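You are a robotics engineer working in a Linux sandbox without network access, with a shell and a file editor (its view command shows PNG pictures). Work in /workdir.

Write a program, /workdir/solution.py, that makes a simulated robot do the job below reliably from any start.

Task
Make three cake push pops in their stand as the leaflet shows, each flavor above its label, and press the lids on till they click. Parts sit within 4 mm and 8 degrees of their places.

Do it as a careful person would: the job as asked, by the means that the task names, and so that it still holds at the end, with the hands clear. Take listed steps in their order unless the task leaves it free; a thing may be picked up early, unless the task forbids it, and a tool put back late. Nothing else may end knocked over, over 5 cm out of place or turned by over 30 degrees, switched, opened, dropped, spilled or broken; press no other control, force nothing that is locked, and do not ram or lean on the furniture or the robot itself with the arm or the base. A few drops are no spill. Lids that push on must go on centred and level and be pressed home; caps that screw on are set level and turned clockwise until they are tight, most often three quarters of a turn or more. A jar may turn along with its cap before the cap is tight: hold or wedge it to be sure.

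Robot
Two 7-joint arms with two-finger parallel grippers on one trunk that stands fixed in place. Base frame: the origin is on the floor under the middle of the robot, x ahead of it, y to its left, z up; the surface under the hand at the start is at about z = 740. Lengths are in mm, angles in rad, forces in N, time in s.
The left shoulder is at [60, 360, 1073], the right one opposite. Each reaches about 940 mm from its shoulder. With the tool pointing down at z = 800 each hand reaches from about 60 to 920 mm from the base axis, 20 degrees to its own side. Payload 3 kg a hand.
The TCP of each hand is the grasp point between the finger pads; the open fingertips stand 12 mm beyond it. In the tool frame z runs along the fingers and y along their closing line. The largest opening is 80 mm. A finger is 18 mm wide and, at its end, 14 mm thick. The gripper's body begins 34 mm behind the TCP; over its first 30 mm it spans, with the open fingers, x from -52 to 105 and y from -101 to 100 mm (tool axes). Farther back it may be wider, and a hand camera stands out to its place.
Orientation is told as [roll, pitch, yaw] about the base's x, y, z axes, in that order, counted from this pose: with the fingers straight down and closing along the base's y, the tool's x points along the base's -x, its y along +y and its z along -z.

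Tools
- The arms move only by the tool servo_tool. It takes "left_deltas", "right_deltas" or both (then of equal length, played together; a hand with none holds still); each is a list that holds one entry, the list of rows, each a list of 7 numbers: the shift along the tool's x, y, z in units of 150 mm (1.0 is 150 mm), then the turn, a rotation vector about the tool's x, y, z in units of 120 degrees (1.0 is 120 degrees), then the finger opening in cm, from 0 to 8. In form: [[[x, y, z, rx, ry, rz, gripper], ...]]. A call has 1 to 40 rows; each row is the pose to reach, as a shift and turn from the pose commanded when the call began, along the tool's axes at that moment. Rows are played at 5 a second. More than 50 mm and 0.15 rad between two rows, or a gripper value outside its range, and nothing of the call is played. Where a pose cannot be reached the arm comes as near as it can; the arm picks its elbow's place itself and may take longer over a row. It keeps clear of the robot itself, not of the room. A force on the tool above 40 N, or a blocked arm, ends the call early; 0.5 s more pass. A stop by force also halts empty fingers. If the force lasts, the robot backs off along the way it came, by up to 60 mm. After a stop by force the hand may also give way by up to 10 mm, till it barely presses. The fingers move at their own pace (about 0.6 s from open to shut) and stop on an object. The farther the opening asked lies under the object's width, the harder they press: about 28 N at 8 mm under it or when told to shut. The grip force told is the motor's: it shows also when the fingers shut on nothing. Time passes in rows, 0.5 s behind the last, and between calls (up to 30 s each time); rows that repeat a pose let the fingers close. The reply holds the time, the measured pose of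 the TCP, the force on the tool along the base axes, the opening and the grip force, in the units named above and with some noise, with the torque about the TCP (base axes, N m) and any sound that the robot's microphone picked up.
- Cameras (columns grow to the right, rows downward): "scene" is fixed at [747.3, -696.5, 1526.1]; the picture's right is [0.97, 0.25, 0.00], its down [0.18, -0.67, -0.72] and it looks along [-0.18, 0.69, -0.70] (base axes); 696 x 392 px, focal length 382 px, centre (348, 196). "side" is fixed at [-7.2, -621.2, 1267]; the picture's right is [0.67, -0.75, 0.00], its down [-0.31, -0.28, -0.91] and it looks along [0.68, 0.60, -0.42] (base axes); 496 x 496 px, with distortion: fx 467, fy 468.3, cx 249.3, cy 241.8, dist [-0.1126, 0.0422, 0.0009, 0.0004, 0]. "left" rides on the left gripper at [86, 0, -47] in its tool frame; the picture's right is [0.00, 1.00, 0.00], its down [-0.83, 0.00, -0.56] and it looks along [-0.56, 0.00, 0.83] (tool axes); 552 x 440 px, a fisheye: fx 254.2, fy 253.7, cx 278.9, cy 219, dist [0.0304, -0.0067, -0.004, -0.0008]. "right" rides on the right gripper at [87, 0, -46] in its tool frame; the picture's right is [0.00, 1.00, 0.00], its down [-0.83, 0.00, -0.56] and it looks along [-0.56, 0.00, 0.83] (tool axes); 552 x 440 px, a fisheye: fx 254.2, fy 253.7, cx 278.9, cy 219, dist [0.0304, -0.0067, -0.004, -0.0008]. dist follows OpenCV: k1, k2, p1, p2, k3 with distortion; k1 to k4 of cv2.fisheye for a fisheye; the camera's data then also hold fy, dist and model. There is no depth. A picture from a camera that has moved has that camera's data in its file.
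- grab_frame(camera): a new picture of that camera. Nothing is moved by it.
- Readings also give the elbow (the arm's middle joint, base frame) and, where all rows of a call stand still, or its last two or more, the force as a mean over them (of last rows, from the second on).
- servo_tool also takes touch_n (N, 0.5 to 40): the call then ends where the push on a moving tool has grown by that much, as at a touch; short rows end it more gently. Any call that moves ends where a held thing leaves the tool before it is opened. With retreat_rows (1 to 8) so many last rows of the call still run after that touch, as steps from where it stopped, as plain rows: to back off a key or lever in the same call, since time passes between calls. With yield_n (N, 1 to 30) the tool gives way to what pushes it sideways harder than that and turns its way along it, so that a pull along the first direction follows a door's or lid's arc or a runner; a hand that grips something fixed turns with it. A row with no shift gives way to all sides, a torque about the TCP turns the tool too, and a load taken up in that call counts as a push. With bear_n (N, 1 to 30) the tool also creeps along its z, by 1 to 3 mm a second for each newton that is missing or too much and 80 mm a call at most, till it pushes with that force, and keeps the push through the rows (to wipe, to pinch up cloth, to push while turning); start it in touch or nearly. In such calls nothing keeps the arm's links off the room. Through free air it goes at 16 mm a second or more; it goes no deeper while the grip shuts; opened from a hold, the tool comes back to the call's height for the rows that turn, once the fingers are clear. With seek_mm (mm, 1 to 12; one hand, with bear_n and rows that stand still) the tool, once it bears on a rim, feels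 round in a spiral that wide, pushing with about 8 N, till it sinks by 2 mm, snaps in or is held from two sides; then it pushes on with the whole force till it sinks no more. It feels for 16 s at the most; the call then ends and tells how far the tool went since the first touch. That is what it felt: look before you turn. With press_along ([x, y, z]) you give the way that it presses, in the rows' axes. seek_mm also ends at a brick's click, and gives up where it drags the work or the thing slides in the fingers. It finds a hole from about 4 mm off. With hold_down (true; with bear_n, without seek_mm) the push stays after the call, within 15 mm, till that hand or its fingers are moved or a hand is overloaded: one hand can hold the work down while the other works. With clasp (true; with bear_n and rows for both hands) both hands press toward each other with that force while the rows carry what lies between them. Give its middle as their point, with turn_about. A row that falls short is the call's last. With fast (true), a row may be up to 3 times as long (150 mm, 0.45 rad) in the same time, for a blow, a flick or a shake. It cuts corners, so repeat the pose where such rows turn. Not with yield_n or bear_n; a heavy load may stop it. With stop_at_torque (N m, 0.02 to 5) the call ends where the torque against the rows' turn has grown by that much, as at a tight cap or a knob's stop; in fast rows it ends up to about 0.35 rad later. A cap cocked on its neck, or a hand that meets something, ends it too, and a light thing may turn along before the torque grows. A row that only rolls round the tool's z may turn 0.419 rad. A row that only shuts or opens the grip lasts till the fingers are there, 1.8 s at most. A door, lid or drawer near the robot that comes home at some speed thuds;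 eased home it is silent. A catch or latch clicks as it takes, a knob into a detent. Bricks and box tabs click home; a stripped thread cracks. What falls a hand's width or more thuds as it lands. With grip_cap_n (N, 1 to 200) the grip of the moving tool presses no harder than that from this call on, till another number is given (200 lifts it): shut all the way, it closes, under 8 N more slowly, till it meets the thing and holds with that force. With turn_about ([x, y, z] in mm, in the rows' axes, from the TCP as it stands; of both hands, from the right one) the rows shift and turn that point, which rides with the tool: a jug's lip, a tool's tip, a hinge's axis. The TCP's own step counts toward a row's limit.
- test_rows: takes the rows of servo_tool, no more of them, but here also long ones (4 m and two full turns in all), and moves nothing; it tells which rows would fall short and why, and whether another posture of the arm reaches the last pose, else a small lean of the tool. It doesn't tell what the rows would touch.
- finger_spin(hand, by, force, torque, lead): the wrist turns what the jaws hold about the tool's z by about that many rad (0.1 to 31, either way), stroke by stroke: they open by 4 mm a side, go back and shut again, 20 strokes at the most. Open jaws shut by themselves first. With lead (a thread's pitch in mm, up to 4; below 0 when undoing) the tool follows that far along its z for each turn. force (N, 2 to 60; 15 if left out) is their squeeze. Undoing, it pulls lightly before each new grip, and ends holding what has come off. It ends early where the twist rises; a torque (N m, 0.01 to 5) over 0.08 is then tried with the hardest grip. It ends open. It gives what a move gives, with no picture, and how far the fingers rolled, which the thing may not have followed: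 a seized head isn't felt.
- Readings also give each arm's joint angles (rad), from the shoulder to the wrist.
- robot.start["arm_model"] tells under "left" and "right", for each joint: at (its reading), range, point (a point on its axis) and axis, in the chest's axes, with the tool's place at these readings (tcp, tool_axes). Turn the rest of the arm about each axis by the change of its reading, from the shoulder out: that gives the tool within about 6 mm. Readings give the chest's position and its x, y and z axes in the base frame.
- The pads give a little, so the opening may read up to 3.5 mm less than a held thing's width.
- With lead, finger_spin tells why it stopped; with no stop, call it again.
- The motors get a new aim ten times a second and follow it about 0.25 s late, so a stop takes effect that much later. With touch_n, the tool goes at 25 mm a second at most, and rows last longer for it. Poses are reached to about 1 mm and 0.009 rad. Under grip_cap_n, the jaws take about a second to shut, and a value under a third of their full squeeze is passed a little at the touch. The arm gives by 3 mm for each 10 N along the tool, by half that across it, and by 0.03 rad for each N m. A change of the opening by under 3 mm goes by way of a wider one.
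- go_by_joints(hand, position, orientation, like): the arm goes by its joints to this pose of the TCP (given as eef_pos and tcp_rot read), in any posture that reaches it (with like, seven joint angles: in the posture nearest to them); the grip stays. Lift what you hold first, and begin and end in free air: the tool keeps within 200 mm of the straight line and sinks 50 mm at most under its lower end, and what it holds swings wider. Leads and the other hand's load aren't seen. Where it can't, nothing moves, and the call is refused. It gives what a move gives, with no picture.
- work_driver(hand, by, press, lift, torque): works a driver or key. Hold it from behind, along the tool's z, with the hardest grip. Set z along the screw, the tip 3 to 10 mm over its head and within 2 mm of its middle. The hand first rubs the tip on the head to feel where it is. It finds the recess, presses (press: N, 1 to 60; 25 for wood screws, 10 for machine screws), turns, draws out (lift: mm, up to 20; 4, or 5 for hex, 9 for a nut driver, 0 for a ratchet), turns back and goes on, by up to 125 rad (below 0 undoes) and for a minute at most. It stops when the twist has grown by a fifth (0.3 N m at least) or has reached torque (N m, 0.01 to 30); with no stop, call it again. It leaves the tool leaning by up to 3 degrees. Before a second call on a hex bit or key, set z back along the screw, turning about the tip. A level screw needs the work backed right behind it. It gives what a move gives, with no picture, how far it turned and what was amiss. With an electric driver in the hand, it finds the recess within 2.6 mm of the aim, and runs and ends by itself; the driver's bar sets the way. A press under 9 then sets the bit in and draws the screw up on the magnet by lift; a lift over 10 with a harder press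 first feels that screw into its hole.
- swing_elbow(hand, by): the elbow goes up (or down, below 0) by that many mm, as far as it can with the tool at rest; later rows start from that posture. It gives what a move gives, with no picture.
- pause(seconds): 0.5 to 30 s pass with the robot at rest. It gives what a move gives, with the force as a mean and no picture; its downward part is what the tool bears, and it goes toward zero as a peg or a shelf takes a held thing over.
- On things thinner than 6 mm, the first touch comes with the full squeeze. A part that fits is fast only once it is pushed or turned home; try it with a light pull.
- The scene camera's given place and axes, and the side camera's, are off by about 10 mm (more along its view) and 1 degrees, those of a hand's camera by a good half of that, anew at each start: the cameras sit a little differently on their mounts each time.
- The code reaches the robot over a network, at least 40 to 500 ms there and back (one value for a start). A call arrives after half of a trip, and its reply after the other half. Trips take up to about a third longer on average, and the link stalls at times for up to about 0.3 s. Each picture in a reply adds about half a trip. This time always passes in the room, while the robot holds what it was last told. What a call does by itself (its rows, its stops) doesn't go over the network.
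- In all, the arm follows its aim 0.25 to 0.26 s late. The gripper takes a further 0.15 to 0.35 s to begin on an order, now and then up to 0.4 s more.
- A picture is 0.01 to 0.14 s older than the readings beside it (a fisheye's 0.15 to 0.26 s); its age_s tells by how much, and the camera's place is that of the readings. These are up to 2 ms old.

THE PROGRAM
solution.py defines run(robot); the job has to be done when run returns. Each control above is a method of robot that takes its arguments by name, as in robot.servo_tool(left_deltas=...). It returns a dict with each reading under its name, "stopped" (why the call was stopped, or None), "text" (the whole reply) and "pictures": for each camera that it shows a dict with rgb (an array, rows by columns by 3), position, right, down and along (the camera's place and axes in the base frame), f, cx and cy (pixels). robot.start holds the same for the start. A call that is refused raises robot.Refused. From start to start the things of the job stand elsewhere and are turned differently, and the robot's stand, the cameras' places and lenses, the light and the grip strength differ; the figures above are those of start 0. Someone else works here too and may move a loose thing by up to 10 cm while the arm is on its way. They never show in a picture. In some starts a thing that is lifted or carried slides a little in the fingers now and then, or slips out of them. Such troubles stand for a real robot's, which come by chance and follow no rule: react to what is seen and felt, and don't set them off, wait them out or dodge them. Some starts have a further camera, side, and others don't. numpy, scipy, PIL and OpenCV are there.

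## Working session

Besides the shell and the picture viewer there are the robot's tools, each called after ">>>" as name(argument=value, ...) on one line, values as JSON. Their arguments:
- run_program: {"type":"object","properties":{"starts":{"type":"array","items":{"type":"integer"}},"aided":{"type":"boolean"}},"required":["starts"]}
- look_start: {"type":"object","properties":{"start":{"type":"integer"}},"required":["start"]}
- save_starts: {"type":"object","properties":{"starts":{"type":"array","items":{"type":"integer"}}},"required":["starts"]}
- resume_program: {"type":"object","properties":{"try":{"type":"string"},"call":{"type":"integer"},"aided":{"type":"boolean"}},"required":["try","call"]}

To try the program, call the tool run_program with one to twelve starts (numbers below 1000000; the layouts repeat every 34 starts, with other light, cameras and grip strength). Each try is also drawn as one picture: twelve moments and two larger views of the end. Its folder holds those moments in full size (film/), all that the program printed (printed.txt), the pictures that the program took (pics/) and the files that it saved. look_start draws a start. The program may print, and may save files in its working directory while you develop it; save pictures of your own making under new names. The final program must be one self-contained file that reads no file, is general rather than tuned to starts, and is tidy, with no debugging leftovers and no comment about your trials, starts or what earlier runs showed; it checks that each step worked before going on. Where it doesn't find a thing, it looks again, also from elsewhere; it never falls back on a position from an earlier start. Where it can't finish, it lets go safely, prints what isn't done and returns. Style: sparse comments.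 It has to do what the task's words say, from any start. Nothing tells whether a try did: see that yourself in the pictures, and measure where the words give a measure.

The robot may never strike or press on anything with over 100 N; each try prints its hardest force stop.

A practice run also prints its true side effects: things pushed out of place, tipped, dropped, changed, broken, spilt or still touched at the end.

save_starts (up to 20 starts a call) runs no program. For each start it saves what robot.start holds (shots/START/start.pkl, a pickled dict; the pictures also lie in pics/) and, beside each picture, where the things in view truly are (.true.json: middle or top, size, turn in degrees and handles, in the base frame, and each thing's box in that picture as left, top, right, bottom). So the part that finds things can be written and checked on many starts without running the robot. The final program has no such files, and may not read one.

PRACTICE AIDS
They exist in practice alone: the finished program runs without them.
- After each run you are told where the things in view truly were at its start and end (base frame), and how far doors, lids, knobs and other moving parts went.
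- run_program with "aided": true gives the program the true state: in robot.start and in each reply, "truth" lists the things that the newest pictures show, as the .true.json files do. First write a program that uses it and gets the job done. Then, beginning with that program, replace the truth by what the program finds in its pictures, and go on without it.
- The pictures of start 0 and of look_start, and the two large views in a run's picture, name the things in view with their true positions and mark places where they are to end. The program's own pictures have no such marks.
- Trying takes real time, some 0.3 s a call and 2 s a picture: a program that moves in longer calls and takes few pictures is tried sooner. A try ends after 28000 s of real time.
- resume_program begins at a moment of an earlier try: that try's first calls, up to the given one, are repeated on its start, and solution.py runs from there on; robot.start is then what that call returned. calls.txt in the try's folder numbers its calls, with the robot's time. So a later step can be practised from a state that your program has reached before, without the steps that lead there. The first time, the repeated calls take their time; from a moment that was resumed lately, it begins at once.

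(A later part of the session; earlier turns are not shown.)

>>> run_program(starts=[22,27,29,30,31,33,59,1,2,3], aided=true)

```text
start 22: the program ran to its end; ended at 727 s after 274 calls; force stops 0; side effects: none; picture: runs/017_start22/film.png
truly, at the start (base frame, mm): push pop stand middle [675.0, 151.0, 775.0], turned -169.0 degrees; push pop tube middle [563.0, 360.0, 773.0], turned -69.0 degrees; push pop tube middle [533.0, 436.0, 773.0], turned -69.0 degrees; push pop tube middle [502.0, 516.0, 773.0], turned -69.0 degrees; cocoa sponge round middle [517.0, -103.0, 752.0], turned -159.0 degrees; berry sponge round middle [646.0, -68.0, 760.0], turned -114.0 degrees; lemon sponge round middle [484.0, -209.0, 752.0], turned 37.0 degrees; moss sponge round middle [653.0, -304.0, 761.0], turned -101.0 degrees; moss sponge round middle [769.0, 46.0, 761.0], turned -70.0 degrees; moss sponge round middle [741.0, -200.0, 769.0], turned -30.0 degrees; push pop lid middle [632.0, -167.0, 760.0], turned -153.0 degrees; push pop lid middle [746.0, -52.0, 760.0], turned -90.0 degrees; push pop lid middle [854.0, -189.0, 752.0], turned -67.0 degrees; marble tube board middle [538.0, 440.0, 748.0], turned -69.0 degrees; marble sponge board middle [668.0, -130.0, 744.0], turned -90.0 degrees
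truly, at the end (base frame, mm): push pop stand middle [675.0, 151.0, 775.0], turned -169.0 degrees; push pop tube middle [675.0, 151.0, 814.0], turned -154.0 degrees; push pop tube middle [592.0, 135.0, 814.0], turned -155.0 degrees; push pop tube middle [759.0, 168.0, 814.0], turned -174.0 degrees; cocoa sponge round middle [759.0, 168.0, 826.0], turned -155.0 degrees; berry sponge round middle [675.0, 151.0, 826.0], turned -110.0 degrees; lemon sponge round middle [592.0, 136.0, 826.0], turned 40.0 degrees; moss sponge round middle [592.0, 136.0, 860.0], turned -97.0 degrees; moss sponge round middle [759.0, 166.0, 860.0], turned -67.0 degrees; moss sponge round middle [674.0, 151.0, 860.0], turned -86.0 degrees; push pop lid middle [675.0, 151.0, 882.0], turned -149.0 degrees; push pop lid middle [759.0, 168.0, 882.0], turned -94.0 degrees; push pop lid middle [592.0, 135.0, 882.0], turned -69.0 degrees; marble tube board middle [538.0, 440.0, 748.0], turned -69.0 degrees

start 27: the program ran to its end; ended at 827 s after 276 calls; force stops 0; side effects: none; picture: runs/017_start27/film.png
truly, at the start (base frame, mm): push pop stand middle [530.0, 237.0, 775.0], turned -2.0 degrees; push pop tube middle [615.0, 386.0, 773.0], turned -69.0 degrees; push pop tube middle [586.0, 462.0, 773.0], turned -69.0 degrees; push pop tube middle [555.0, 543.0, 773.0], turned -69.0 degrees; cocoa sponge round middle [601.0, -326.0, 752.0], turned 106.0 degrees; berry sponge round middle [712.0, 177.0, 752.0], turned -139.0 degrees; lemon sponge round middle [736.0, -139.0, 760.0], turned -179.0 degrees; moss sponge round middle [436.0, -151.0, 761.0], turned 135.0 degrees; moss sponge round middle [505.0, -258.0, 761.0], turned 12.0 degrees; moss sponge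 round middle [648.0, -110.0, 769.0], turned -13.0 degrees; push pop lid middle [448.0, 25.0, 752.0], turned -69.0 degrees; push pop lid middle [631.0, 130.0, 752.0], turned -87.0 degrees; push pop lid middle [712.0, -333.0, 752.0], turned -54.0 degrees; marble tube board middle [591.0, 466.0, 748.0], turned -69.0 degrees; marble sponge board middle [675.0, -129.0, 744.0], turned -90.0 degrees
truly, at the end (base frame, mm): push pop stand middle [530.0, 237.0, 775.0], turned -2.0 degrees; push pop tube middle [445.0, 240.0, 814.0], turned -170.0 degrees; push pop tube middle [529.0, 237.0, 814.0], turned -162.0 degrees; push pop tube middle [615.0, 235.0, 814.0], turned 179.0 degrees; cocoa sponge round middle [444.0, 241.0, 826.0], turned 82.0 degrees; berry sponge round middle [528.0, 237.0, 826.0], turned -142.0 degrees; lemon sponge round middle [615.0, 234.0, 826.0], turned 135.0 degrees; moss sponge round middle [528.0, 237.0, 860.0], turned 140.0 degrees; moss sponge round middle [444.0, 239.0, 860.0], turned -35.0 degrees; moss sponge round middle [615.0, 234.0, 860.0], turned -14.0 degrees; push pop lid middle [615.0, 235.0, 882.0], turned -72.0 degrees; push pop lid middle [445.0, 240.0, 882.0], turned -81.0 degrees; push pop lid middle [529.0, 237.0, 882.0], turned -79.0 degrees; marble tube board middle [591.0, 466.0, 748.0], turned -69.0 degrees

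start 29: the program ran to its end; ended at 910 s after 314 calls; force stops 0; side effects: none; picture: runs/017_start29/film.png
truly, at the start (base frame, mm): push pop stand middle [547.0, 262.0, 775.0], turned 165.0 degrees; push pop tube middle [648.0, 427.0, 773.0], turned -71.0 degrees; push pop tube middle [621.0, 505.0, 773.0], turned -71.0 degrees; push pop tube middle [593.0, 586.0, 773.0], turned -71.0 degrees; cocoa sponge round middle [499.0, 149.0, 752.0], turned -68.0 degrees; berry sponge round middle [416.0, 48.0, 752.0], turned 79.0 degrees; lemon sponge round middle [626.0, 145.0, 752.0], turned -32.0 degrees; moss sponge round middle [618.0, -169.0, 769.0], turned 126.0 degrees; moss sponge round middle [777.0, 149.0, 761.0], turned 63.0 degrees; moss sponge round middle [672.0, -61.0, 769.0], turned 145.0 degrees; push pop lid middle [875.0, -169.0, 752.0], turned 49.0 degrees; push pop lid middle [636.0, -261.0, 752.0], turned 38.0 degrees; push pop lid middle [757.0, 67.0, 759.0], turned -115.0 degrees; marble tube board middle [626.0, 509.0, 748.0], turned -71.0 degrees; marble sponge board middle [683.0, -61.0, 744.0], turned -86.0 degrees
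truly, at the end (base frame, mm): push pop stand middle [547.0, 262.0, 775.0], turned 165.0 degrees; push pop tube middle [629.0, 239.0, 814.0], turned -143.0 degrees; push pop tube middle [546.0, 262.0, 814.0], turned -149.0 degrees; push pop tube middle [464.0, 285.0, 814.0], turned -162.0 degrees; cocoa sponge round middle [629.0, 240.0, 826.0], turned -69.0 degrees; berry sponge round middle [545.0, 263.0, 826.0], turned 78.0 degrees; lemon sponge round middle [464.0, 285.0, 826.0], turned -32.0 degrees; moss sponge round middle [465.0, 287.0, 860.0], turned -91.0 degrees; moss sponge round middle [629.0, 240.0, 860.0], turned 59.0 degrees; moss sponge round middle [546.0, 261.0, 860.0], turned 146.0 degrees; push pop lid middle [464.0, 285.0, 882.0], turned -100.0 degrees; push pop lid middle [629.0, 239.0, 882.0], turned -105.0 degrees; push pop lid middle [546.0, 262.0, 882.0], turned -76.0 degrees; marble tube board middle [626.0, 509.0, 748.0], turned -71.0 degrees

start 30: the program ran to its end; ended at 902 s after 329 calls; force stops 0; side effects: none; picture: runs/017_start30/film.png
truly, at the start (base frame, mm): push pop stand middle [568.0, 112.0, 775.0], turned 0.0 degrees; push pop tube middle [671.0, 281.0, 773.0], turned -81.0 degrees; push pop tube middle [658.0, 362.0, 773.0], turned -81.0 degrees; push pop tube middle [644.0, 447.0, 773.0], turned -81.0 degrees; cocoa sponge round middle [750.0, -275.0, 760.0], turned 73.0 degrees; berry sponge round middle [769.0, -442.0, 752.0], turned -13.0 degrees; lemon sponge round middle [628.0, -129.0, 760.0], turned 112.0 degrees; moss sponge round middle [875.0, -347.0, 761.0], turned 92.0 degrees; moss sponge round middle [421.0, -115.0, 761.0], turned -126.0 degrees; moss sponge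 round middle [735.0, -366.0, 765.0], turned 127.0 degrees; push pop lid middle [487.0, -346.0, 752.0], turned 31.0 degrees; push pop lid middle [557.0, -7.0, 752.0], turned -170.0 degrees; push pop lid middle [914.0, -223.0, 752.0], turned 129.0 degrees; marble tube board middle [663.0, 365.0, 748.0], turned -81.0 degrees; marble sponge board middle [668.0, -230.0, 744.0], turned -90.0 degrees; push pop leaflet middle [906.0, 159.0, 873.0], turned -97.0 degrees
truly, at the end (base frame, mm): push pop stand middle [568.0, 112.0, 775.0], turned 0.0 degrees; push pop tube middle [482.0, 111.0, 814.0], turned -168.0 degrees; push pop tube middle [567.0, 113.0, 814.0], turned -169.0 degrees; push pop tube middle [652.0, 113.0, 814.0], turned 167.0 degrees; cocoa sponge round middle [481.0, 111.0, 826.0], turned 74.0 degrees; berry sponge round middle [567.0, 113.0, 826.0], turned -11.0 degrees; lemon sponge round middle [651.0, 114.0, 826.0], turned 112.0 degrees; moss sponge round middle [483.0, 112.0, 860.0], turned -156.0 degrees; moss sponge round middle [566.0, 114.0, 860.0], turned -125.0 degrees; moss sponge round middle [652.0, 115.0, 860.0], turned 122.0 degrees; push pop lid middle [567.0, 113.0, 882.0], turned 31.0 degrees; push pop lid middle [652.0, 113.0, 882.0], turned -110.0 degrees; push pop lid middle [482.0, 111.0, 882.0], turned -36.0 degrees

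start 31: the program ran to its end; ended at 778 s after 301 calls; force stops 0; side effects: none; picture: runs/017_start31/film.png
truly, at the start (base frame, mm): push pop stand middle [493.0, 118.0, 775.0], turned 170.0 degrees; push pop tube middle [591.0, 296.0, 773.0], turned -119.0 degrees; push pop tube middle [630.0, 367.0, 773.0], turned -119.0 degrees; push pop tube middle [672.0, 443.0, 773.0], turned -119.0 degrees; cocoa sponge round middle [477.0, -169.0, 752.0], turned -86.0 degrees; berry sponge round middle [710.0, 120.0, 752.0], turned -168.0 degrees; lemon sponge round middle [750.0, -389.0, 752.0], turned 5.0 degrees; moss sponge round middle [595.0, -45.0, 766.0], turned -174.0 degrees; moss sponge round middle [415.0, -299.0, 761.0], turned 6.0 degrees; moss sponge round middle [706.0, -290.0, 769.0], turned 86.0 degrees; push pop lid middle [757.0, -47.0, 757.0], turned 173.0 degrees; push pop lid middle [450.0, -23.0, 752.0], turned -49.0 degrees; push pop lid middle [627.0, -391.0, 752.0], turned -99.0 degrees; marble sponge board middle [668.0, -180.0, 744.0], turned -90.0 degrees; marble tube board middle [637.0, 366.0, 748.0], turned -119.0 degrees; push pop leaflet middle [912.0, 179.0, 873.0], turned -92.0 degrees
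truly, at the end (base frame, mm): push pop stand middle [493.0, 118.0, 775.0], turned 170.0 degrees; push pop tube middle [576.0, 104.0, 814.0], turned -175.0 degrees; push pop tube middle [493.0, 117.0, 814.0], turned -171.0 degrees; push pop tube middle [408.0, 133.0, 814.0], turned 173.0 degrees; cocoa sponge round middle [576.0, 103.0, 826.0], turned -81.0 degrees; berry sponge round middle [493.0, 118.0, 826.0], turned -178.0 degrees; lemon sponge round middle [408.0, 132.0, 826.0], turned 3.0 degrees; moss sponge round middle [492.0, 119.0, 860.0], turned -177.0 degrees; moss sponge round middle [407.0, 133.0, 860.0], turned 2.0 degrees; moss sponge round middle [576.0, 103.0, 860.0], turned 84.0 degrees; push pop lid middle [408.0, 133.0, 882.0], turned -96.0 degrees; push pop lid middle [576.0, 104.0, 882.0], turned -51.0 degrees; push pop lid middle [493.0, 117.0, 882.0], turned -108.0 degrees; marble tube board middle [637.0, 366.0, 748.0], turned -119.0 degrees

start 33: the program ran to its end; ended at 857 s after 276 calls; force stops 0; side effects: none; picture: runs/017_start33/film.png
truly, at the start (base frame, mm): push pop stand middle [686.0, 95.0, 775.0], turned 1.0 degrees; push pop tube middle [592.0, 294.0, 773.0], turned -66.0 degrees; push pop tube middle [559.0, 369.0, 773.0], turned -66.0 degrees; push pop tube middle [524.0, 448.0, 773.0], turned -66.0 degrees; cocoa sponge round middle [496.0, 113.0, 752.0], turned 65.0 degrees; berry sponge round middle [552.0, -332.0, 752.0], turned 172.0 degrees; lemon sponge round middle [704.0, -128.0, 760.0], turned 80.0 degrees; moss sponge round middle [423.0, -228.0, 761.0], turned -82.0 degrees; moss sponge round middle [572.0, -174.0, 769.0], turned -86.0 degrees; moss sponge round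 middle [689.0, 7.0, 765.0], turned 83.0 degrees; push pop lid middle [553.0, -52.0, 760.0], turned -116.0 degrees; push pop lid middle [391.0, -103.0, 752.0], turned -121.0 degrees; push pop lid middle [857.0, -182.0, 752.0], turned -174.0 degrees; marble tube board middle [563.0, 373.0, 748.0], turned -66.0 degrees; marble sponge board middle [668.0, -130.0, 744.0], turned -90.0 degrees; push pop leaflet middle [927.0, 150.0, 873.0], turned -90.0 degrees
truly, at the end (base frame, mm): push pop stand middle [686.0, 95.0, 775.0], turned 1.0 degrees; push pop tube middle [600.0, 93.0, 814.0], turned -166.0 degrees; push pop tube middle [687.0, 94.0, 814.0], turned -166.0 degrees; push pop tube middle [772.0, 95.0, 814.0], turned -175.0 degrees; cocoa sponge round middle [600.0, 93.0, 826.0], turned 67.0 degrees; berry sponge round middle [686.0, 93.0, 826.0], turned 113.0 degrees; lemon sponge round middle [772.0, 95.0, 826.0], turned 111.0 degrees; moss sponge round middle [686.0, 94.0, 860.0], turned -81.0 degrees; moss sponge round middle [773.0, 94.0, 860.0], turned -85.0 degrees; moss sponge round middle [602.0, 95.0, 860.0], turned 96.0 degrees; push pop lid middle [772.0, 95.0, 882.0], turned 155.0 degrees; push pop lid middle [687.0, 94.0, 882.0], turned -114.0 degrees; push pop lid middle [600.0, 93.0, 882.0], turned 171.0 degrees; marble tube board middle [563.0, 373.0, 748.0], turned -66.0 degrees

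start 59: the program ran to its end; ended at 708 s after 268 calls; force stops 0; side effects: none; picture: runs/017_start59/film.png
truly, at the start (base frame, mm): push pop stand middle [701.0, 146.0, 775.0], turned -109.0 degrees; push pop tube middle [577.0, 366.0, 773.0], turned -89.0 degrees; push pop tube middle [576.0, 448.0, 773.0], turned -89.0 degrees; push pop tube middle [575.0, 535.0, 773.0], turned -89.0 degrees; cocoa sponge round middle [563.0, 61.0, 752.0], turned 166.0 degrees; berry sponge round middle [587.0, -213.0, 760.0], turned -177.0 degrees; lemon sponge round middle [823.0, -116.0, 752.0], turned 2.0 degrees; moss sponge round middle [436.0, 107.0, 761.0], turned 109.0 degrees; moss sponge round middle [866.0, -185.0, 761.0], turned -133.0 degrees; moss sponge round middle [743.0, -127.0, 769.0], turned 9.0 degrees; push pop lid middle [617.0, -310.0, 752.0], turned -71.0 degrees; push pop lid middle [537.0, 152.0, 752.0], turned 110.0 degrees; push pop lid middle [521.0, -137.0, 752.0], turned 173.0 degrees; marble sponge board middle [668.0, -130.0, 744.0], turned -90.0 degrees; marble tube board middle [582.0, 451.0, 748.0], turned -89.0 degrees; push pop leaflet middle [912.0, 177.0, 873.0], turned -92.0 degrees
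truly, at the end (base frame, mm): push pop stand middle [701.0, 146.0, 775.0], turned -109.0 degrees; push pop tube middle [673.0, 66.0, 814.0], turned -173.0 degrees; push pop tube middle [701.0, 147.0, 814.0], turned 125.0 degrees; push pop tube middle [729.0, 226.0, 814.0], turned -174.0 degrees; cocoa sponge round middle [729.0, 226.0, 826.0], turned 170.0 degrees; berry sponge round middle [702.0, 148.0, 826.0], turned 178.0 degrees; lemon sponge round middle [674.0, 66.0, 826.0], turned 5.0 degrees; moss sponge round middle [728.0, 227.0, 860.0], turned 113.0 degrees; moss sponge round middle [700.0, 148.0, 860.0], turned -130.0 degrees; moss sponge round middle [673.0, 64.0, 860.0], turned 12.0 degrees; push pop lid middle [701.0, 147.0, 882.0], turned 136.0 degrees; push pop lid middle [673.0, 66.0, 882.0], turned 126.0 degrees; push pop lid middle [729.0, 226.0, 882.0], turned -169.0 degrees; marble tube board middle [582.0, 451.0, 748.0], turned -89.0 degrees

start 1: the program ran to its end; ended at 851 s after 303 calls; force stops 0; side effects: none; picture: runs/017_start1/film.png
truly, at the start (base frame, mm): push pop stand middle [646.0, 60.0, 775.0], turned -91.0 degrees; push pop tube middle [713.0, 254.0, 773.0], turned -93.0 degrees; push pop tube middle [717.0, 336.0, 773.0], turned -93.0 degrees; push pop tube middle [722.0, 422.0, 773.0], turned -93.0 degrees; cocoa sponge round middle [718.0, -399.0, 752.0], turned -179.0 degrees; berry sponge round middle [516.0, -1.0, 752.0], turned -108.0 degrees; lemon sponge round middle [600.0, -133.0, 760.0], turned -126.0 degrees; moss sponge round middle [718.0, -212.0, 769.0], turned -24.0 degrees; moss sponge round middle [784.0, 91.0, 761.0], turned 89.0 degrees; moss sponge round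 middle [416.0, -246.0, 761.0], turned -31.0 degrees; push pop lid middle [711.0, -307.0, 760.0], turned 100.0 degrees; push pop lid middle [769.0, -96.0, 757.0], turned 18.0 degrees; push pop lid middle [889.0, -378.0, 752.0], turned 83.0 degrees; marble tube board middle [724.0, 338.0, 748.0], turned -93.0 degrees; marble sponge board middle [675.0, -220.0, 744.0], turned -88.0 degrees; push pop leaflet middle [929.0, 53.0, 873.0], turned -90.0 degrees
truly, at the end (base frame, mm): push pop stand middle [646.0, 60.0, 775.0], turned -91.0 degrees; push pop tube middle [646.0, 60.0, 814.0], turned -168.0 degrees; push pop tube middle [648.0, 145.0, 814.0], turned -155.0 degrees; push pop tube middle [644.0, -26.0, 814.0], turned -6.0 degrees; cocoa sponge round middle [647.0, 145.0, 826.0], turned 134.0 degrees; berry sponge round middle [645.0, 60.0, 826.0], turned -109.0 degrees; lemon sponge round middle [643.0, -25.0, 826.0], turned -127.0 degrees; moss sponge round middle [645.0, -26.0, 860.0], turned -25.0 degrees; moss sponge round middle [646.0, 59.0, 860.0], turned 87.0 degrees; moss sponge round middle [649.0, 144.0, 860.0], turned -101.0 degrees; push pop lid middle [644.0, -26.0, 882.0], turned 138.0 degrees; push pop lid middle [648.0, 145.0, 882.0], turned 24.0 degrees; push pop lid middle [646.0, 60.0, 882.0], turned 37.0 degrees

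start 2: the program ran to its end; ended at 795 s after 294 calls; force stops 0; side effects: none; picture: runs/017_start2/film.png
truly, at the start (base frame, mm): push pop stand middle [676.0, 29.0, 775.0], turned -88.0 degrees; push pop tube middle [628.0, 245.0, 773.0], turned -106.0 degrees; push pop tube middle [650.0, 324.0, 773.0], turned -106.0 degrees; push pop tube middle [674.0, 407.0, 773.0], turned -106.0 degrees; cocoa sponge round middle [400.0, -143.0, 752.0], turned 69.0 degrees; berry sponge round middle [788.0, 33.0, 752.0], turned -80.0 degrees; lemon sponge round middle [687.0, -194.0, 760.0], turned -88.0 degrees; moss sponge round middle [650.0, -343.0, 769.0], turned -97.0 degrees; moss sponge round middle [464.0, -304.0, 761.0], turned -83.0 degrees; moss sponge round middle [580.0, -162.0, 769.0], turned -26.0 degrees; push pop lid middle [773.0, -165.0, 760.0], turned 134.0 degrees; push pop lid middle [578.0, -13.0, 752.0], turned -97.0 degrees; push pop lid middle [781.0, -311.0, 760.0], turned -56.0 degrees; marble tube board middle [657.0, 324.0, 748.0], turned -106.0 degrees; marble sponge board middle [668.0, -230.0, 744.0], turned -90.0 degrees; push pop leaflet middle [927.0, 50.0, 873.0], turned -90.0 degrees
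truly, at the end (base frame, mm): push pop stand middle [676.0, 29.0, 775.0], turned -88.0 degrees; push pop tube middle [673.0, 113.0, 814.0], turned -165.0 degrees; push pop tube middle [678.0, -57.0, 814.0], turned 157.0 degrees; push pop tube middle [676.0, 28.0, 814.0], turned 140.0 degrees; cocoa sponge round middle [672.0, 112.0, 826.0], turned 71.0 degrees; berry sponge round middle [676.0, 29.0, 826.0], turned 55.0 degrees; lemon sponge round middle [679.0, -57.0, 826.0], turned -87.0 degrees; moss sponge round middle [680.0, -58.0, 860.0], turned -95.0 degrees; moss sponge round middle [673.0, 114.0, 860.0], turned -149.0 degrees; moss sponge round middle [675.0, 28.0, 860.0], turned -24.0 degrees; push pop lid middle [678.0, -57.0, 882.0], turned 98.0 degrees; push pop lid middle [673.0, 113.0, 882.0], turned -73.0 degrees; push pop lid middle [676.0, 28.0, 882.0], turned -99.0 degrees

start 3: the program ran to its end; ended at 1401 s after 497 calls; force stops 0; side effects: none; picture: runs/017_start3/film.png
truly, at the start (base frame, mm): push pop stand middle [673.0, 60.0, 775.0], turned -85.0 degrees; push pop tube middle [591.0, 272.0, 773.0], turned -96.0 degrees; push pop tube middle [599.0, 353.0, 773.0], turned -96.0 degrees; push pop tube middle [608.0, 439.0, 773.0], turned -96.0 degrees; cocoa sponge round middle [531.0, -41.0, 752.0], turned -81.0 degrees; berry sponge round middle [465.0, -197.0, 752.0], turned -133.0 degrees; lemon sponge round middle [457.0, -117.0, 752.0], turned 26.0 degrees; moss sponge round middle [722.0, -452.0, 761.0], turned -87.0 degrees; moss sponge round middle [712.0, -119.0, 769.0], turned -155.0 degrees; moss sponge round middle [780.0, 6.0, 761.0], turned 114.0 degrees; push pop lid middle [746.0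, -230.0, 760.0], turned -90.0 degrees; push pop lid middle [849.0, -229.0, 752.0], turned -73.0 degrees; push pop lid middle [675.0, -311.0, 760.0], turned -19.0 degrees; marble tube board middle [605.0, 355.0, 748.0], turned -96.0 degrees; marble sponge board middle [668.0, -230.0, 744.0], turned -90.0 degrees
truly, at the end (base frame, mm): push pop stand middle [673.0, 60.0, 775.0], turned -85.0 degrees; push pop tube middle [667.0, 144.0, 814.0], turned -162.0 degrees; push pop tube middle [680.0, -24.0, 814.0], turned -178.0 degrees; push pop tube middle [673.0, 59.0, 814.0], turned 174.0 degrees; cocoa sponge round middle [666.0, 144.0, 826.0], turned -84.0 degrees; berry sponge round middle [673.0, 60.0, 826.0], turned -135.0 degrees; lemon sponge round middle [679.0, -24.0, 826.0], turned 24.0 degrees; moss sponge round middle [678.0, -24.0, 860.0], turned -89.0 degrees; moss sponge round middle [673.0, 60.0, 860.0], turned -157.0 degrees; moss sponge round middle [667.0, 144.0, 860.0], turned 163.0 degrees; push pop lid middle [679.0, -24.0, 883.0], turned -118.0 degrees; push pop lid middle [673.0, 59.0, 882.0], turned -38.0 degrees; push pop lid middle [661.0, -93.0, 765.0], turned 137.0 degrees; marble tube board middle [605.0, 355.0, 748.0], turned -96.0 degrees
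Stopped: a lid is nowhere to be seen
Not done: push pop 1 lacks its lid
```

```bash
cd /workdir && export OMP_NUM_THREADS=1 && python3 ev.py runs/017_* && cat seg.py pic.py rawpics.py && ls runs/017_start3
```

```text
017_start1 |tu> |tu |tu> |tu |tu> |tu |le |be |co seated([ 0  1 -0],q0.41)#182 |mo |mo |mo |li snap p893.9 |li snap p894.0 |li tilt14 tilt13 held(2mm,6deg,q0.62)#290 snap p894.0
017_start2 |tu |tu held(3mm,1deg,q0.45)#55 |tu> |tu untangle#77 |le |be no room#124 nt#124 |be> held(2mm,11deg,q0.65)#135 |be |co seated([-0 -2 -3],q0.48)#177 |mo |mo |mo |li snap p894.0 |li snap p894.1 |li snap short-3#285 p894.1
017_start22 |tu |tu |tu |co |be untangle#109 short-3#119 |le |mo |mo |mo |li snap p893.8 |li snap p894.1 |li snap p894.2
017_start27 |tu |tu |tu |le again(0.11,0.11)#84 nt#84 |le seated([-0 -0  1],q0.42)#102 |be SLIP#112@[712.7, 177.7, 765.4] |co |mo target(4mm,q0.49)#156 |mo |mo untangle#187 |li untangle#200 snap p894.0 |li snap p894.0 |li snap p894.3
017_start29 |tu held(4mm,0deg,q0.44)#38 |tu |tu held(3mm,1deg,q0.45)#75 |co |be held(2mm,8deg,q0.64)#110 held(0mm,5deg,q0.67)#112 |le |mo |mo |mo |li snap p894.8 |li tilt14 tilt13 held(2mm,7deg,q0.51)#232 regrasp#232 |li snap p894.2 |li> untangle#273 |li snap p894.2
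017_start3 |tu |tu |tu> again(0.40,0.41)#66 |tu |le untangle#94 |be |co seated([ 1 -1  0],q0.42)#151 |mo |mo |mo |li SLIP#219@[721.8, -155.5, 921.6] thud slipped#219 s |li snap p895.2 |li SLIP#255@[672.1, 55.7, 914.3] slipped over the place#255 seated([ 1 -0 -3],q0.29)#258 seated([-5  1  1],q0.26)#263 perched([672  53 867],q0.31)#263 |li snap p894.0 s s |li> again(0.33,0.31)#300 tilt11 nt#300 s s s s s s |li9 again(0.29,0.28)#327 nt#327 s s s s s s s |li>24 again(0.29,0.29)#360 nt#360 s s s s s s s |li>25 again(0.32,0.32)#394 tilt15 nt#394 s s s s s s s s s s s s s s s s s s s s s s s s s
017_start30 |tu held(3mm,3deg,q0.39)#38 short55#42 short55#45 short55#50 short55#55 short55#61 short55#66 regrasp#67 |tu |tu |tu |le |be |co |mo tilt14 tilt14 |mo |mo |li snap p893.9 |li snap p893.9 |li> untangle#291 |li snap p894.3
017_start31 |tu |tu |tu |co |be |le |mo |mo tilt15 tilt16 |mo target(4mm,q0.48)#182 seated([2 1 3],q0.51)#191 |li target(4mm,q0.47)#206 snap p894.0 |li SLIP#227@[627.3, -392.2, 815.1] slipped#227 s |li snap p894.0 |li tilt13 tilt13 SLIP#263@[755.0, -47.7, 949.7] slipped#263 s |li tilt13 tilt13 held(3mm,0deg,q0.65)#279 target(5mm,q0.47)#279 short10#282 held(1mm,5deg,q0.65)#286 snap p894.0
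017_start33 |tu short3#40 |tu |tu |le |be |co |mo |mo |mo tilt16 tilt16 held(4mm,0deg,q0.48)#190 |li snap p893.9 |li again(0.13,0.13)#225 nt#225 |li snap p893.8 |li snap p893.9
017_start59 |tu |tu |tu |co target(4mm,q0.52)#89 |le |be target(5mm,q0.53)#130 |mo |mo |mo |li seated([-3 -2  2],q0.56)#210 snap p894.1 |li snap p894.2 |li snap p894.5
"""seg.py RUN from to: calls and notes in a range"""
import pickle,sys,numpy as np
np.set_printoptions(precision=2,suppress=True,linewidth=220)
L=pickle.load(open(sys.argv[1]+'/log.pkl','rb')); n=0; a,b=map(int,sys.argv[2:4])
f=lambda x: '%.2f'%x if isinstance(x,(float,np.floating)) else str(x)
for e in L:
    n=e.get('n',n)
    if a<=n<=b:
        if e['type']=='note': print('    ',' '.join(f(x) for x in e['what'])[:200])
        else:
            r=e['reply']; h=e['hand']
            if e['type']=='grab_frame':
                t=[x for x in e['truth'] or [] if np.linalg.norm(np.array(x['centre'])-e['frame'][0])<130 and 'stand' not in x['name'] and 'board' not in x['name']]
                print(n,'look',e['tag'],[(x['name'].replace('push pop ','')[:5],[int(c) for c in x['centre']],x['tilt']) for x in t])
            else: print(n,h[0],r[h+'_eef_pos'],np.round(np.degrees(r[h+'_tcp_rot'][1:])),r[h+'_gripper_width'],r[h+'_gripper_force'],r[h+'_force'],(r['stopped'] or '')[:60],[l for l in r['text'].split('\n') if 'heard' in l] or '')
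"""pic.py RUN n1 n2 ... : the pictures at (or next after) these calls, with the fits noted after them"""
exec(open('devdata.py').read())
get,L=run_views(sys.argv[1]); ims=[]
for n in map(int,sys.argv[2:]):
    i=[i for i,e in enumerate(L) if 'pic' in e and e['n']>=n][0]; v=get(L[i]['n']); im=v.rgb.copy(); things=[]
    for e in L[i+1:]:
        if e['type']!='note': break
        w=e['what']
        if w[0]=='held': things.append(Part(w[1],w[4],w[5]).placed(*v.frame))
        if w[0]=='target': things.append(Part('cup' if w[1][2]>812 else 'hole',w[2]))
        if w[0] in('again',): things.append(Part(w[1],w[3],w[4]))
        if w[0]=='perched': things.append(Part(w[1],w[2],w[3]))
        if w[0]=='candidate': things.append(Part(w[1],w[5],w[6]))
    for t,c in zip(things,[(255,0,0),(0,0,255),(255,255,0),(0,255,255)]*3):
        for p in v.project(contours(t,v.position)[0]).round().astype(int): cv2.circle(im,tuple(map(int,p)),0,c,-1)
    cv2.putText(im,'%d %s'%(v.n,v.tag),(4,16),0,.5,(255,255,255),1); ims.append(im)
sheet(ims,3)
import sys,glob,cv2,numpy as np,json
d=sys.argv[1]; ims=[]
for n in sys.argv[2:]:
    f=glob.glob('%s/pics/%03d_*.png'%(d,int(n)))[0]; im=cv2.resize(cv2.imread(f),None,fx=.72,fy=.72,interpolation=cv2.INTER_AREA); j=json.load(open(f[:-3]+'json'))
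    cv2.putText(im,'%s %s'%(n,np.round(j['position']) if 'position' in j else ''),(4,16),0,.5,(255,255,255),1); ims.append(im)
while len(ims)%4: ims.append(ims[0]*0)
cv2.imwrite('v/a.png',np.vstack([np.hstack(ims[k:k+4]) for k in range(0,len(ims),4)]))
calls.txt
film
film.png
log.pkl
pics
printed.txt
solution.py
```

View /workdir/runs/017_start3/film.png

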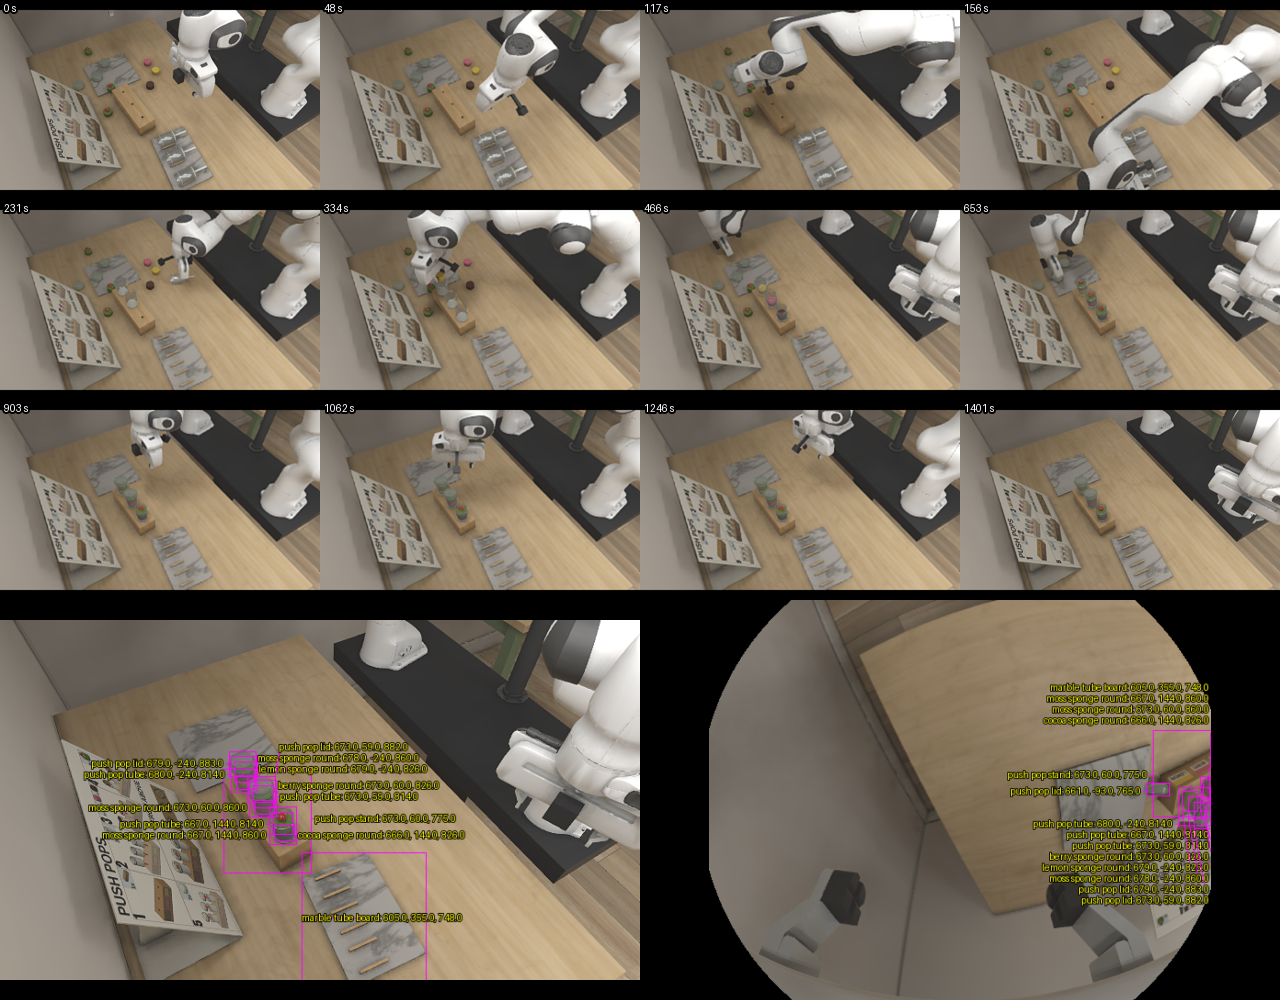

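```bash
cd /workdir && export OMP_NUM_THREADS=1 && python3 seg.py runs/017_start3 214 302 | cut -c1-330
```

```text
214 r [746.4, -227.4, 812.0] [-0.  0.] 71.1 0.2 [0.1, -0.4, 0.0]  
215 look pick [('lid', [746, -230, 760], 0), ('lid', [849, -229, 752], 0), ('lid', [675, -311, 760], 0)]
     again lid [ 745.36 -228.73  759.8 ] [ 745.93 -228.56  759.8 ] [0. 0. 1.] 0.47 0.52
216 r [746.0, -228.7, 764.4] [-0.  0.] 71.1 0.1 [-1.0, 0.4, -0.9]  
217 r [746.0, -228.8, 764.6] [-0.  0.] 56.7 12.9 [-0.5, -0.2, 0.0]  
218 r [745.1, -229.0, 823.9] [-0.  0.] 56.7 13.5 [0.1, 0.4, -0.7]  
219 r [721.8, -155.5, 921.6] [ -1. -11.] 37.0 0.0 [-0.4, 2.5, -0.2] stopped in row 11 (right hand): the held thing left the tool ['heard: thud']
     slipped
220 r [723.5, -159.5, 922.4] [ -0. -11.] 79.7 0.1 [-0.2, 0.1, 0.4]  
221 r [723.4, -160.9, 986.0] [ -0. -11.] 79.7 0.0 [-0.2, 0.1, -1.0]  
222 r [683.6, -159.4, 986.5] [0. 0.] 79.7 0.0 [0.0, 0.2, -0.5]  
223 r [682.9, -158.8, 975.2] [0. 0.] 79.7 0.1 [-0.3, 0.0, 0.0]  
224 look search []
     candidate lid [ 743.8 -227.5  758. ] 0.91 0.46 [ 741.81 -225.62  759.8 ] [0. 0. 1.]
     plan lid 2 True 0.22 right [ 741.81 -225.62  764.3     0.      0.  ]
225 r [743.4, -229.4, 974.7] [0. 0.] 71.4 0.1 [-0.3, 0.0, -0.4]  
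226 r [742.3, -228.8, 870.0] [0. 0.] 71.4 0.0 [0.4, -0.5, -0.2]  
227 look pick [('lid', [743, -227, 760], 0)]
     again lid [ 741.81 -225.62  759.8 ] [ 742.61 -226.11  759.8 ] [0. 0. 1.] 0.44 0.45
228 r [743.6, -229.5, 809.8] [0. 0.] 71.4 0.1 [0.0, -1.1, 0.1]  
229 look pick [('lid', [743, -227, 760], 0), ('lid', [849, -229, 752], 0), ('lid', [675, -311, 760], 0)]
     again lid [ 742.61 -226.11  759.8 ] [ 743.15 -225.92  759.8 ] [0. 0. 1.] 0.45 0.51
230 r [743.3, -226.4, 764.4] [0. 0.] 71.4 0.0 [-0.8, -0.1, 0.2]  
231 r [743.4, -226.5, 764.5] [0. 0.] 56.4 13.4 [0.1, -0.4, 0.1]  
232 r [742.9, -226.9, 824.4] [0. 0.] 56.4 13.7 [-0.8, 0.8, -0.3]  
233 r [682.1, -31.2, 921.0] [  1. -33.] 56.4 13.7 [0.1, 0.1, 0.2]  
234 r [682.9, -31.8, 915.7] [  1. -33.] 56.4 13.3 [0.7, -0.3, -0.2]  
235 look align [('tube', [680, -25, 814], 0), ('berry', [673, 60, 826], 0), ('lemon', [680, -24, 826], 0), ('moss ', [679, -25, 860], 0), ('moss ', [673, 60, 860], 0), ('lid', [683, -32, 912], 0)]
     held lid [0.23 0.   4.7 ] [ 0.  0. -1.] [-0.23  1.23  3.91] [ 0. -0. -1.] 0.61
     target [680.75 -26.53 814.  ] [680.85 -24.06 814.  ] 0.47
     error [-2.83  6.77 -5.79] 0.00
236 r [680.2, -24.8, 909.0] [  1. -33.] 56.4 13.5 [0.3, 0.6, 0.8]  
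237 look align [('tube', [680, -25, 814], 0), ('tube', [674, 60, 814], 0), ('berry', [673, 60, 826], 0), ('lemon', [680, -24, 826], 0), ('moss ', [679, -25, 860], 0), ('moss ', [673, 60, 860], 0), ('lid', [680, -24, 905], 0)]
     held lid [-0.23  1.23  3.91] [ 0. -0. -1.] [-0.11  1.28  4.45] [ 0.  0. -1.] 0.60
     target [680.75 -26.53 814.  ] [680.65 -24.06 814.  ] 0.46
     error [-0.23 -0.3   1.46] 0.01
238 r [679.3, -23.9, 887.1] [  1. -33.] 56.4 12.8 [0.4, 0.1, 1.6]  
     short lid 0.73
239 r [679.3, -24.0, 887.1] [  1. -33.] 69.4 0.1 [-0.3, -0.6, -0.3]  ['heard: snap']
240 r [679.4, -23.9, 951.7] [  1. -33.] 69.4 0.0 [-0.2, 0.8, -0.5]  
241 r [682.0, -31.0, 951.2] [  0. -30.] 49.7 0.0 [-0.2, 0.1, -0.8]  
242 r [681.9, -31.2, 942.2] [  0. -30.] 21.2 0.0 [0.5, 0.8, 0.2]  
243 r [682.9, -29.4, 907.2] [  0. -30.] 0.0 14.8 [-0.2, -0.1, 1.8] stopped in row 12 (right hand): the force on the tool change 
     pushed 895.20 [-0.2, -0.1, 1.8] 1
244 r [679.2, -26.2, 951.5] [  0. -30.] 0.0 14.3 [-0.1, 0.4, -0.1]  
245 r [679.0, -26.7, 951.2] [  0. -30.] 70.1 0.0 [-0.1, 0.4, 0.1]  
     plan lid 1 True 0.79 right [ 674.18 -310.09  764.3     0.13    0.13]
246 r [672.2, -311.3, 949.7] [7. 8.] 71.0 0.1 [0.1, 0.1, 1.0]  
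247 r [672.4, -311.2, 868.3] [7. 8.] 71.0 0.1 [-0.4, -0.3, 0.1]  
248 look pick [('lid', [675, -311, 760], 0)]
     again lid [ 674.18 -310.09  759.8 ] [ 674.18 -310.09  759.8 ] [0. 0. 1.] 0.44 0.41
249 r [673.7, -310.2, 809.7] [7. 8.] 71.0 0.1 [-0.2, 0.0, -0.5]  
250 look pick [('lid', [675, -311, 760], 0)]
     again lid [ 674.18 -310.09  759.8 ] [ 674.78 -309.67  759.8 ] [0. 0. 1.] 0.44 0.48
251 r [674.5, -309.7, 764.9] [7. 8.] 71.0 0.2 [-0.3, -0.2, -0.9]  
252 r [674.6, -309.6, 764.6] [7. 8.] 56.0 12.6 [0.2, 0.7, 0.7]  
253 r [673.8, -310.1, 824.5] [7. 8.] 56.0 12.6 [-0.3, -0.2, 0.0]  
254 r [672.0, 55.7, 959.4] [ 7. 50.] 56.0 11.9 [0.0, -0.5, 0.0]  
255 r [672.1, 55.7, 914.3] [ 7. 50.] 37.7 0.0 [-0.1, -0.3, 1.0] stopped in row 8 (right hand): the held thing left the tool; 
     slipped over the place
256 r [672.1, 55.7, 914.3] [ 7. 50.] 69.7 0.1 [-0.6, 0.3, 0.2]  
257 r [671.8, 55.2, 979.3] [ 7. 50.] 69.7 0.1 [0.5, 0.2, -0.2]  
258 look placed [('moss ', [673, 60, 860], 0), ('lid', [679, -24, 883], 0)]
     seated lid [ 1.21 -0.15 -3.48] [-0.12  0.05  0.99] 0.29
259 r [379.2, -480.3, 1081.3] [ -0. -20.] 69.7 0.0 [-0.2, 0.6, 0.0]  
260 r [379.3, -480.2, 1081.3] [ -0. -20.] 69.7 0.1 [-0.4, 0.5, 0.1]  
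261 l [710.4, 47.3, 1083.4] [  0. 165.] 80.1 0.0 [0.5, -0.3, 0.6]  
262 l [711.4, 47.0, 978.9] [  0. 165.] 80.1 0.0 [-0.9, -0.5, 0.2]  
263 look placed [('moss ', [673, 60, 860], 0), ('lid', [679, -24, 883], 0)]
     seated lid [-4.61  0.92  1.43] [ 0.05 -0.03  1.  ] 0.26
     perched lid [671.86  52.51 867.41] [-0.2   0.43  0.88] 0.31
     plan lid 1 True 1.02 right [ 848.   -228.    756.3    -0.13    0.26]
264 l [545.0, 264.1, 1083.1] [ -0. -88.] 80.1 0.1 [0.4, 0.2, -0.3]  
265 l [380.5, 480.4, 1081.6] [ 0. 20.] 80.1 0.1 [0.2, -0.1, -0.4]  
266 l [380.6, 480.3, 1081.5] [ 0. 20.] 80.1 0.1 [-0.1, -0.4, -0.2]  
267 r [847.7, -226.3, 864.5] [-7. 15.] 70.9 0.2 [-0.5, -0.8, 1.0]  
268 r [848.5, -227.1, 861.8] [-7. 15.] 70.9 0.1 [-0.7, 0.1, 0.7]  
269 look pick [('lid', [849, -229, 752], 0)]
     again lid [ 848.  -228.   751.8] [ 848.  -228.   751.8] [0. 0. 1.] 0.51 0.48
270 r [848.4, -228.3, 802.8] [-7. 15.] 70.9 0.1 [0.6, -0.3, 0.2]  
271 look pick [('lid', [849, -229, 752], 0)]
     again lid [ 848.  -228.   751.8] [ 848.64 -228.07  751.8 ] [0. 0. 1.] 0.51 0.55
272 r [848.7, -227.6, 755.1] [-7. 15.] 70.9 0.1 [-0.8, 0.7, 0.3]  
273 r [848.8, -227.6, 755.3] [-7. 15.] 56.6 13.4 [-0.9, -0.3, -0.6]  
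274 r [848.8, -228.2, 816.2] [-7. 15.] 56.6 13.1 [0.1, 0.1, 0.2]  
275 r [674.1, 57.8, 960.4] [-7. 50.] 56.6 12.9 [-0.5, 1.3, -0.2]  
276 r [673.0, 58.8, 913.0] [-7. 50.] 56.6 12.8 [0.0, -0.2, 0.4]  
277 look align [('tube', [680, -24, 814], 0), ('tube', [674, 60, 814], 0), ('cocoa', [666, 144, 826], 0), ('berry', [673, 60, 826], 0), ('lemon', [679, -24, 826], 0), ('moss ', [678, -24, 860], 0), ('moss ', [673, 60, 860], 0), ('moss ', [667, 144, 860], 0), ('lid', [679, -24, 883], 0), ('lid', [673, 58, 911], 1)]
     held lid [ 0.72 -0.    3.44] [-0.13  0.   -0.99] [-0.78  0.65  2.56] [-0.13 -0.   -0.99] 0.62
     target [673.44  58.15 814.  ] [672.82  59.74 814.  ] 0.42
     error [-0.38 -0.35 -4.56] -0.00
278 r [673.2, 58.8, 909.4] [-7. 50.] 56.6 13.1 [0.1, -0.5, -0.4]  
279 look align [('tube', [667, 144, 814], 0), ('tube', [680, -24, 814], 0), ('tube', [674, 60, 814], 0), ('cocoa', [666, 144, 826], 0), ('berry', [673, 60, 826], 0), ('lemon', [679, -24, 826], 0), ('moss ', [678, -24, 860], 0), ('moss ', [673, 60, 860], 0), ('moss ', [667, 144, 860], 0), ('lid', [679, -24, 883], 0), ('lid', [673
     held lid [-0.78  0.65  2.56] [-0.13 -0.   -0.99] [-0.45  0.94  2.5 ] [-0.13 -0.   -0.99] 0.60
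     target [673.44  58.15 814.  ] [672.7   59.72 814.  ] 0.42
     error [-0.26 -0.3  -0.99] -0.00
280 r [673.7, 58.3, 885.0] [-8. 50.] 56.6 13.2 [0.2, 0.8, 2.7]  ['heard: snap']
     short lid 1.05
281 r [673.5, 57.4, 884.0] [-8. 50.] 68.5 0.0 [0.2, 0.0, 0.8]  
282 r [673.3, 58.3, 947.8] [-8. 50.] 68.5 0.0 [-0.1, -0.5, 1.0]  
283 r [673.3, 58.5, 949.5] [-0. 53.] 36.7 0.1 [0.0, -0.1, -0.3]  
284 r [673.6, 58.4, 942.5] [-0. 53.] 3.0 0.0 [0.5, -0.2, 0.7]  
285 r [673.7, 58.2, 906.0] [ 0. 53.] 0.0 26.9 [0.2, -0.5, 0.3] stopped in row 12 (right hand): the force on the tool change 
     pushed 894.00 [0.2, -0.5, 0.3] 2
286 r [673.6, 58.1, 952.4] [ 0. 52.] 0.0 27.4 [0.1, 0.0, -0.9]  
287 r [673.6, 58.1, 952.4] [ 0. 52.] 69.9 0.1 [0.2, 0.9, 1.1]  
288 r [377.7, -479.0, 1080.2] [  0. -20.] 69.9 0.0 [0.5, 0.5, -0.2]  
289 r [377.9, -478.9, 1080.1] [  0. -20.] 69.9 0.0 [-0.4, -0.1, 0.4]  
290 l [635.0, 57.8, 1083.9] [0. 0.] 80.1 0.1 [0.3, -0.2, 0.2]  
291 l [632.8, 58.2, 980.0] [ 0. -0.] 80.1 0.0 [0.0, 0.2, -0.6]  
292 look search [('moss ', [673, 60, 860], 0), ('lid', [673, 59, 882], 0)]
     candidate lid [ 659.44 -111.85  758.  ] 0.36 0.26 [ 650.11 -111.27  751.8 ] [0. 0. 1.]
293 l [559.8, -0.4, 980.1] [ 0. -0.] 80.1 0.0 [-1.1, -0.5, -0.3]  
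294 l [559.9, -0.4, 980.0] [ 0. -0.] 80.1 0.0 [-0.7, -0.3, -0.4]  
295 look search []
     candidate lid [666. -98. 758.] 0.48 0.38 [661.35 -96.15 757.2 ] [0.22 0.01 0.97]
     plan lid 0 False 8.63 right [662.35 -96.12 761.58  -0.52   1.72]
296 l [381.0, 481.2, 1081.1] [ 0. 20.] 80.1 0.0 [0.5, 0.0, -0.8]  
297 l [381.1, 481.1, 1081.2] [ 0. 20.] 80.1 0.2 [0.1, 0.3, 0.1]  
298 r [661.7, -96.3, 1078.8] [-30.  98.] 70.6 0.2 [0.1, -0.2, 0.0]  
299 r [661.0, -96.8, 866.1] [-30.  98.] 70.6 0.0 [-0.3, 1.1, -0.2]  
300 look pick [('tube', [680, -24, 814], 0), ('lemon', [679, -24, 826], 0), ('moss ', [678, -24, 860], 0), ('lid', [679, -24, 883], 0), ('lid', [661, -93, 765], 121)]
     again lid [661.35 -96.15 757.2 ] [662.35 -81.38 759.32] [ 0.08 -0.17  0.98] 0.33 0.31
     candidate lid [667.35 -98.15 758.  ] 0.52 0.33 [678.72 -86.67 760.04] [-0.14  0.03  0.99]
     not taken
301 r [619.9, -95.4, 1039.8] [-0.  0.] 79.8 0.0 [-0.8, -0.6, 0.3]  
302 r [619.8, -97.0, 973.9] [-0.  0.] 79.8 0.1 [0.2, -0.3, 0.3]  
```

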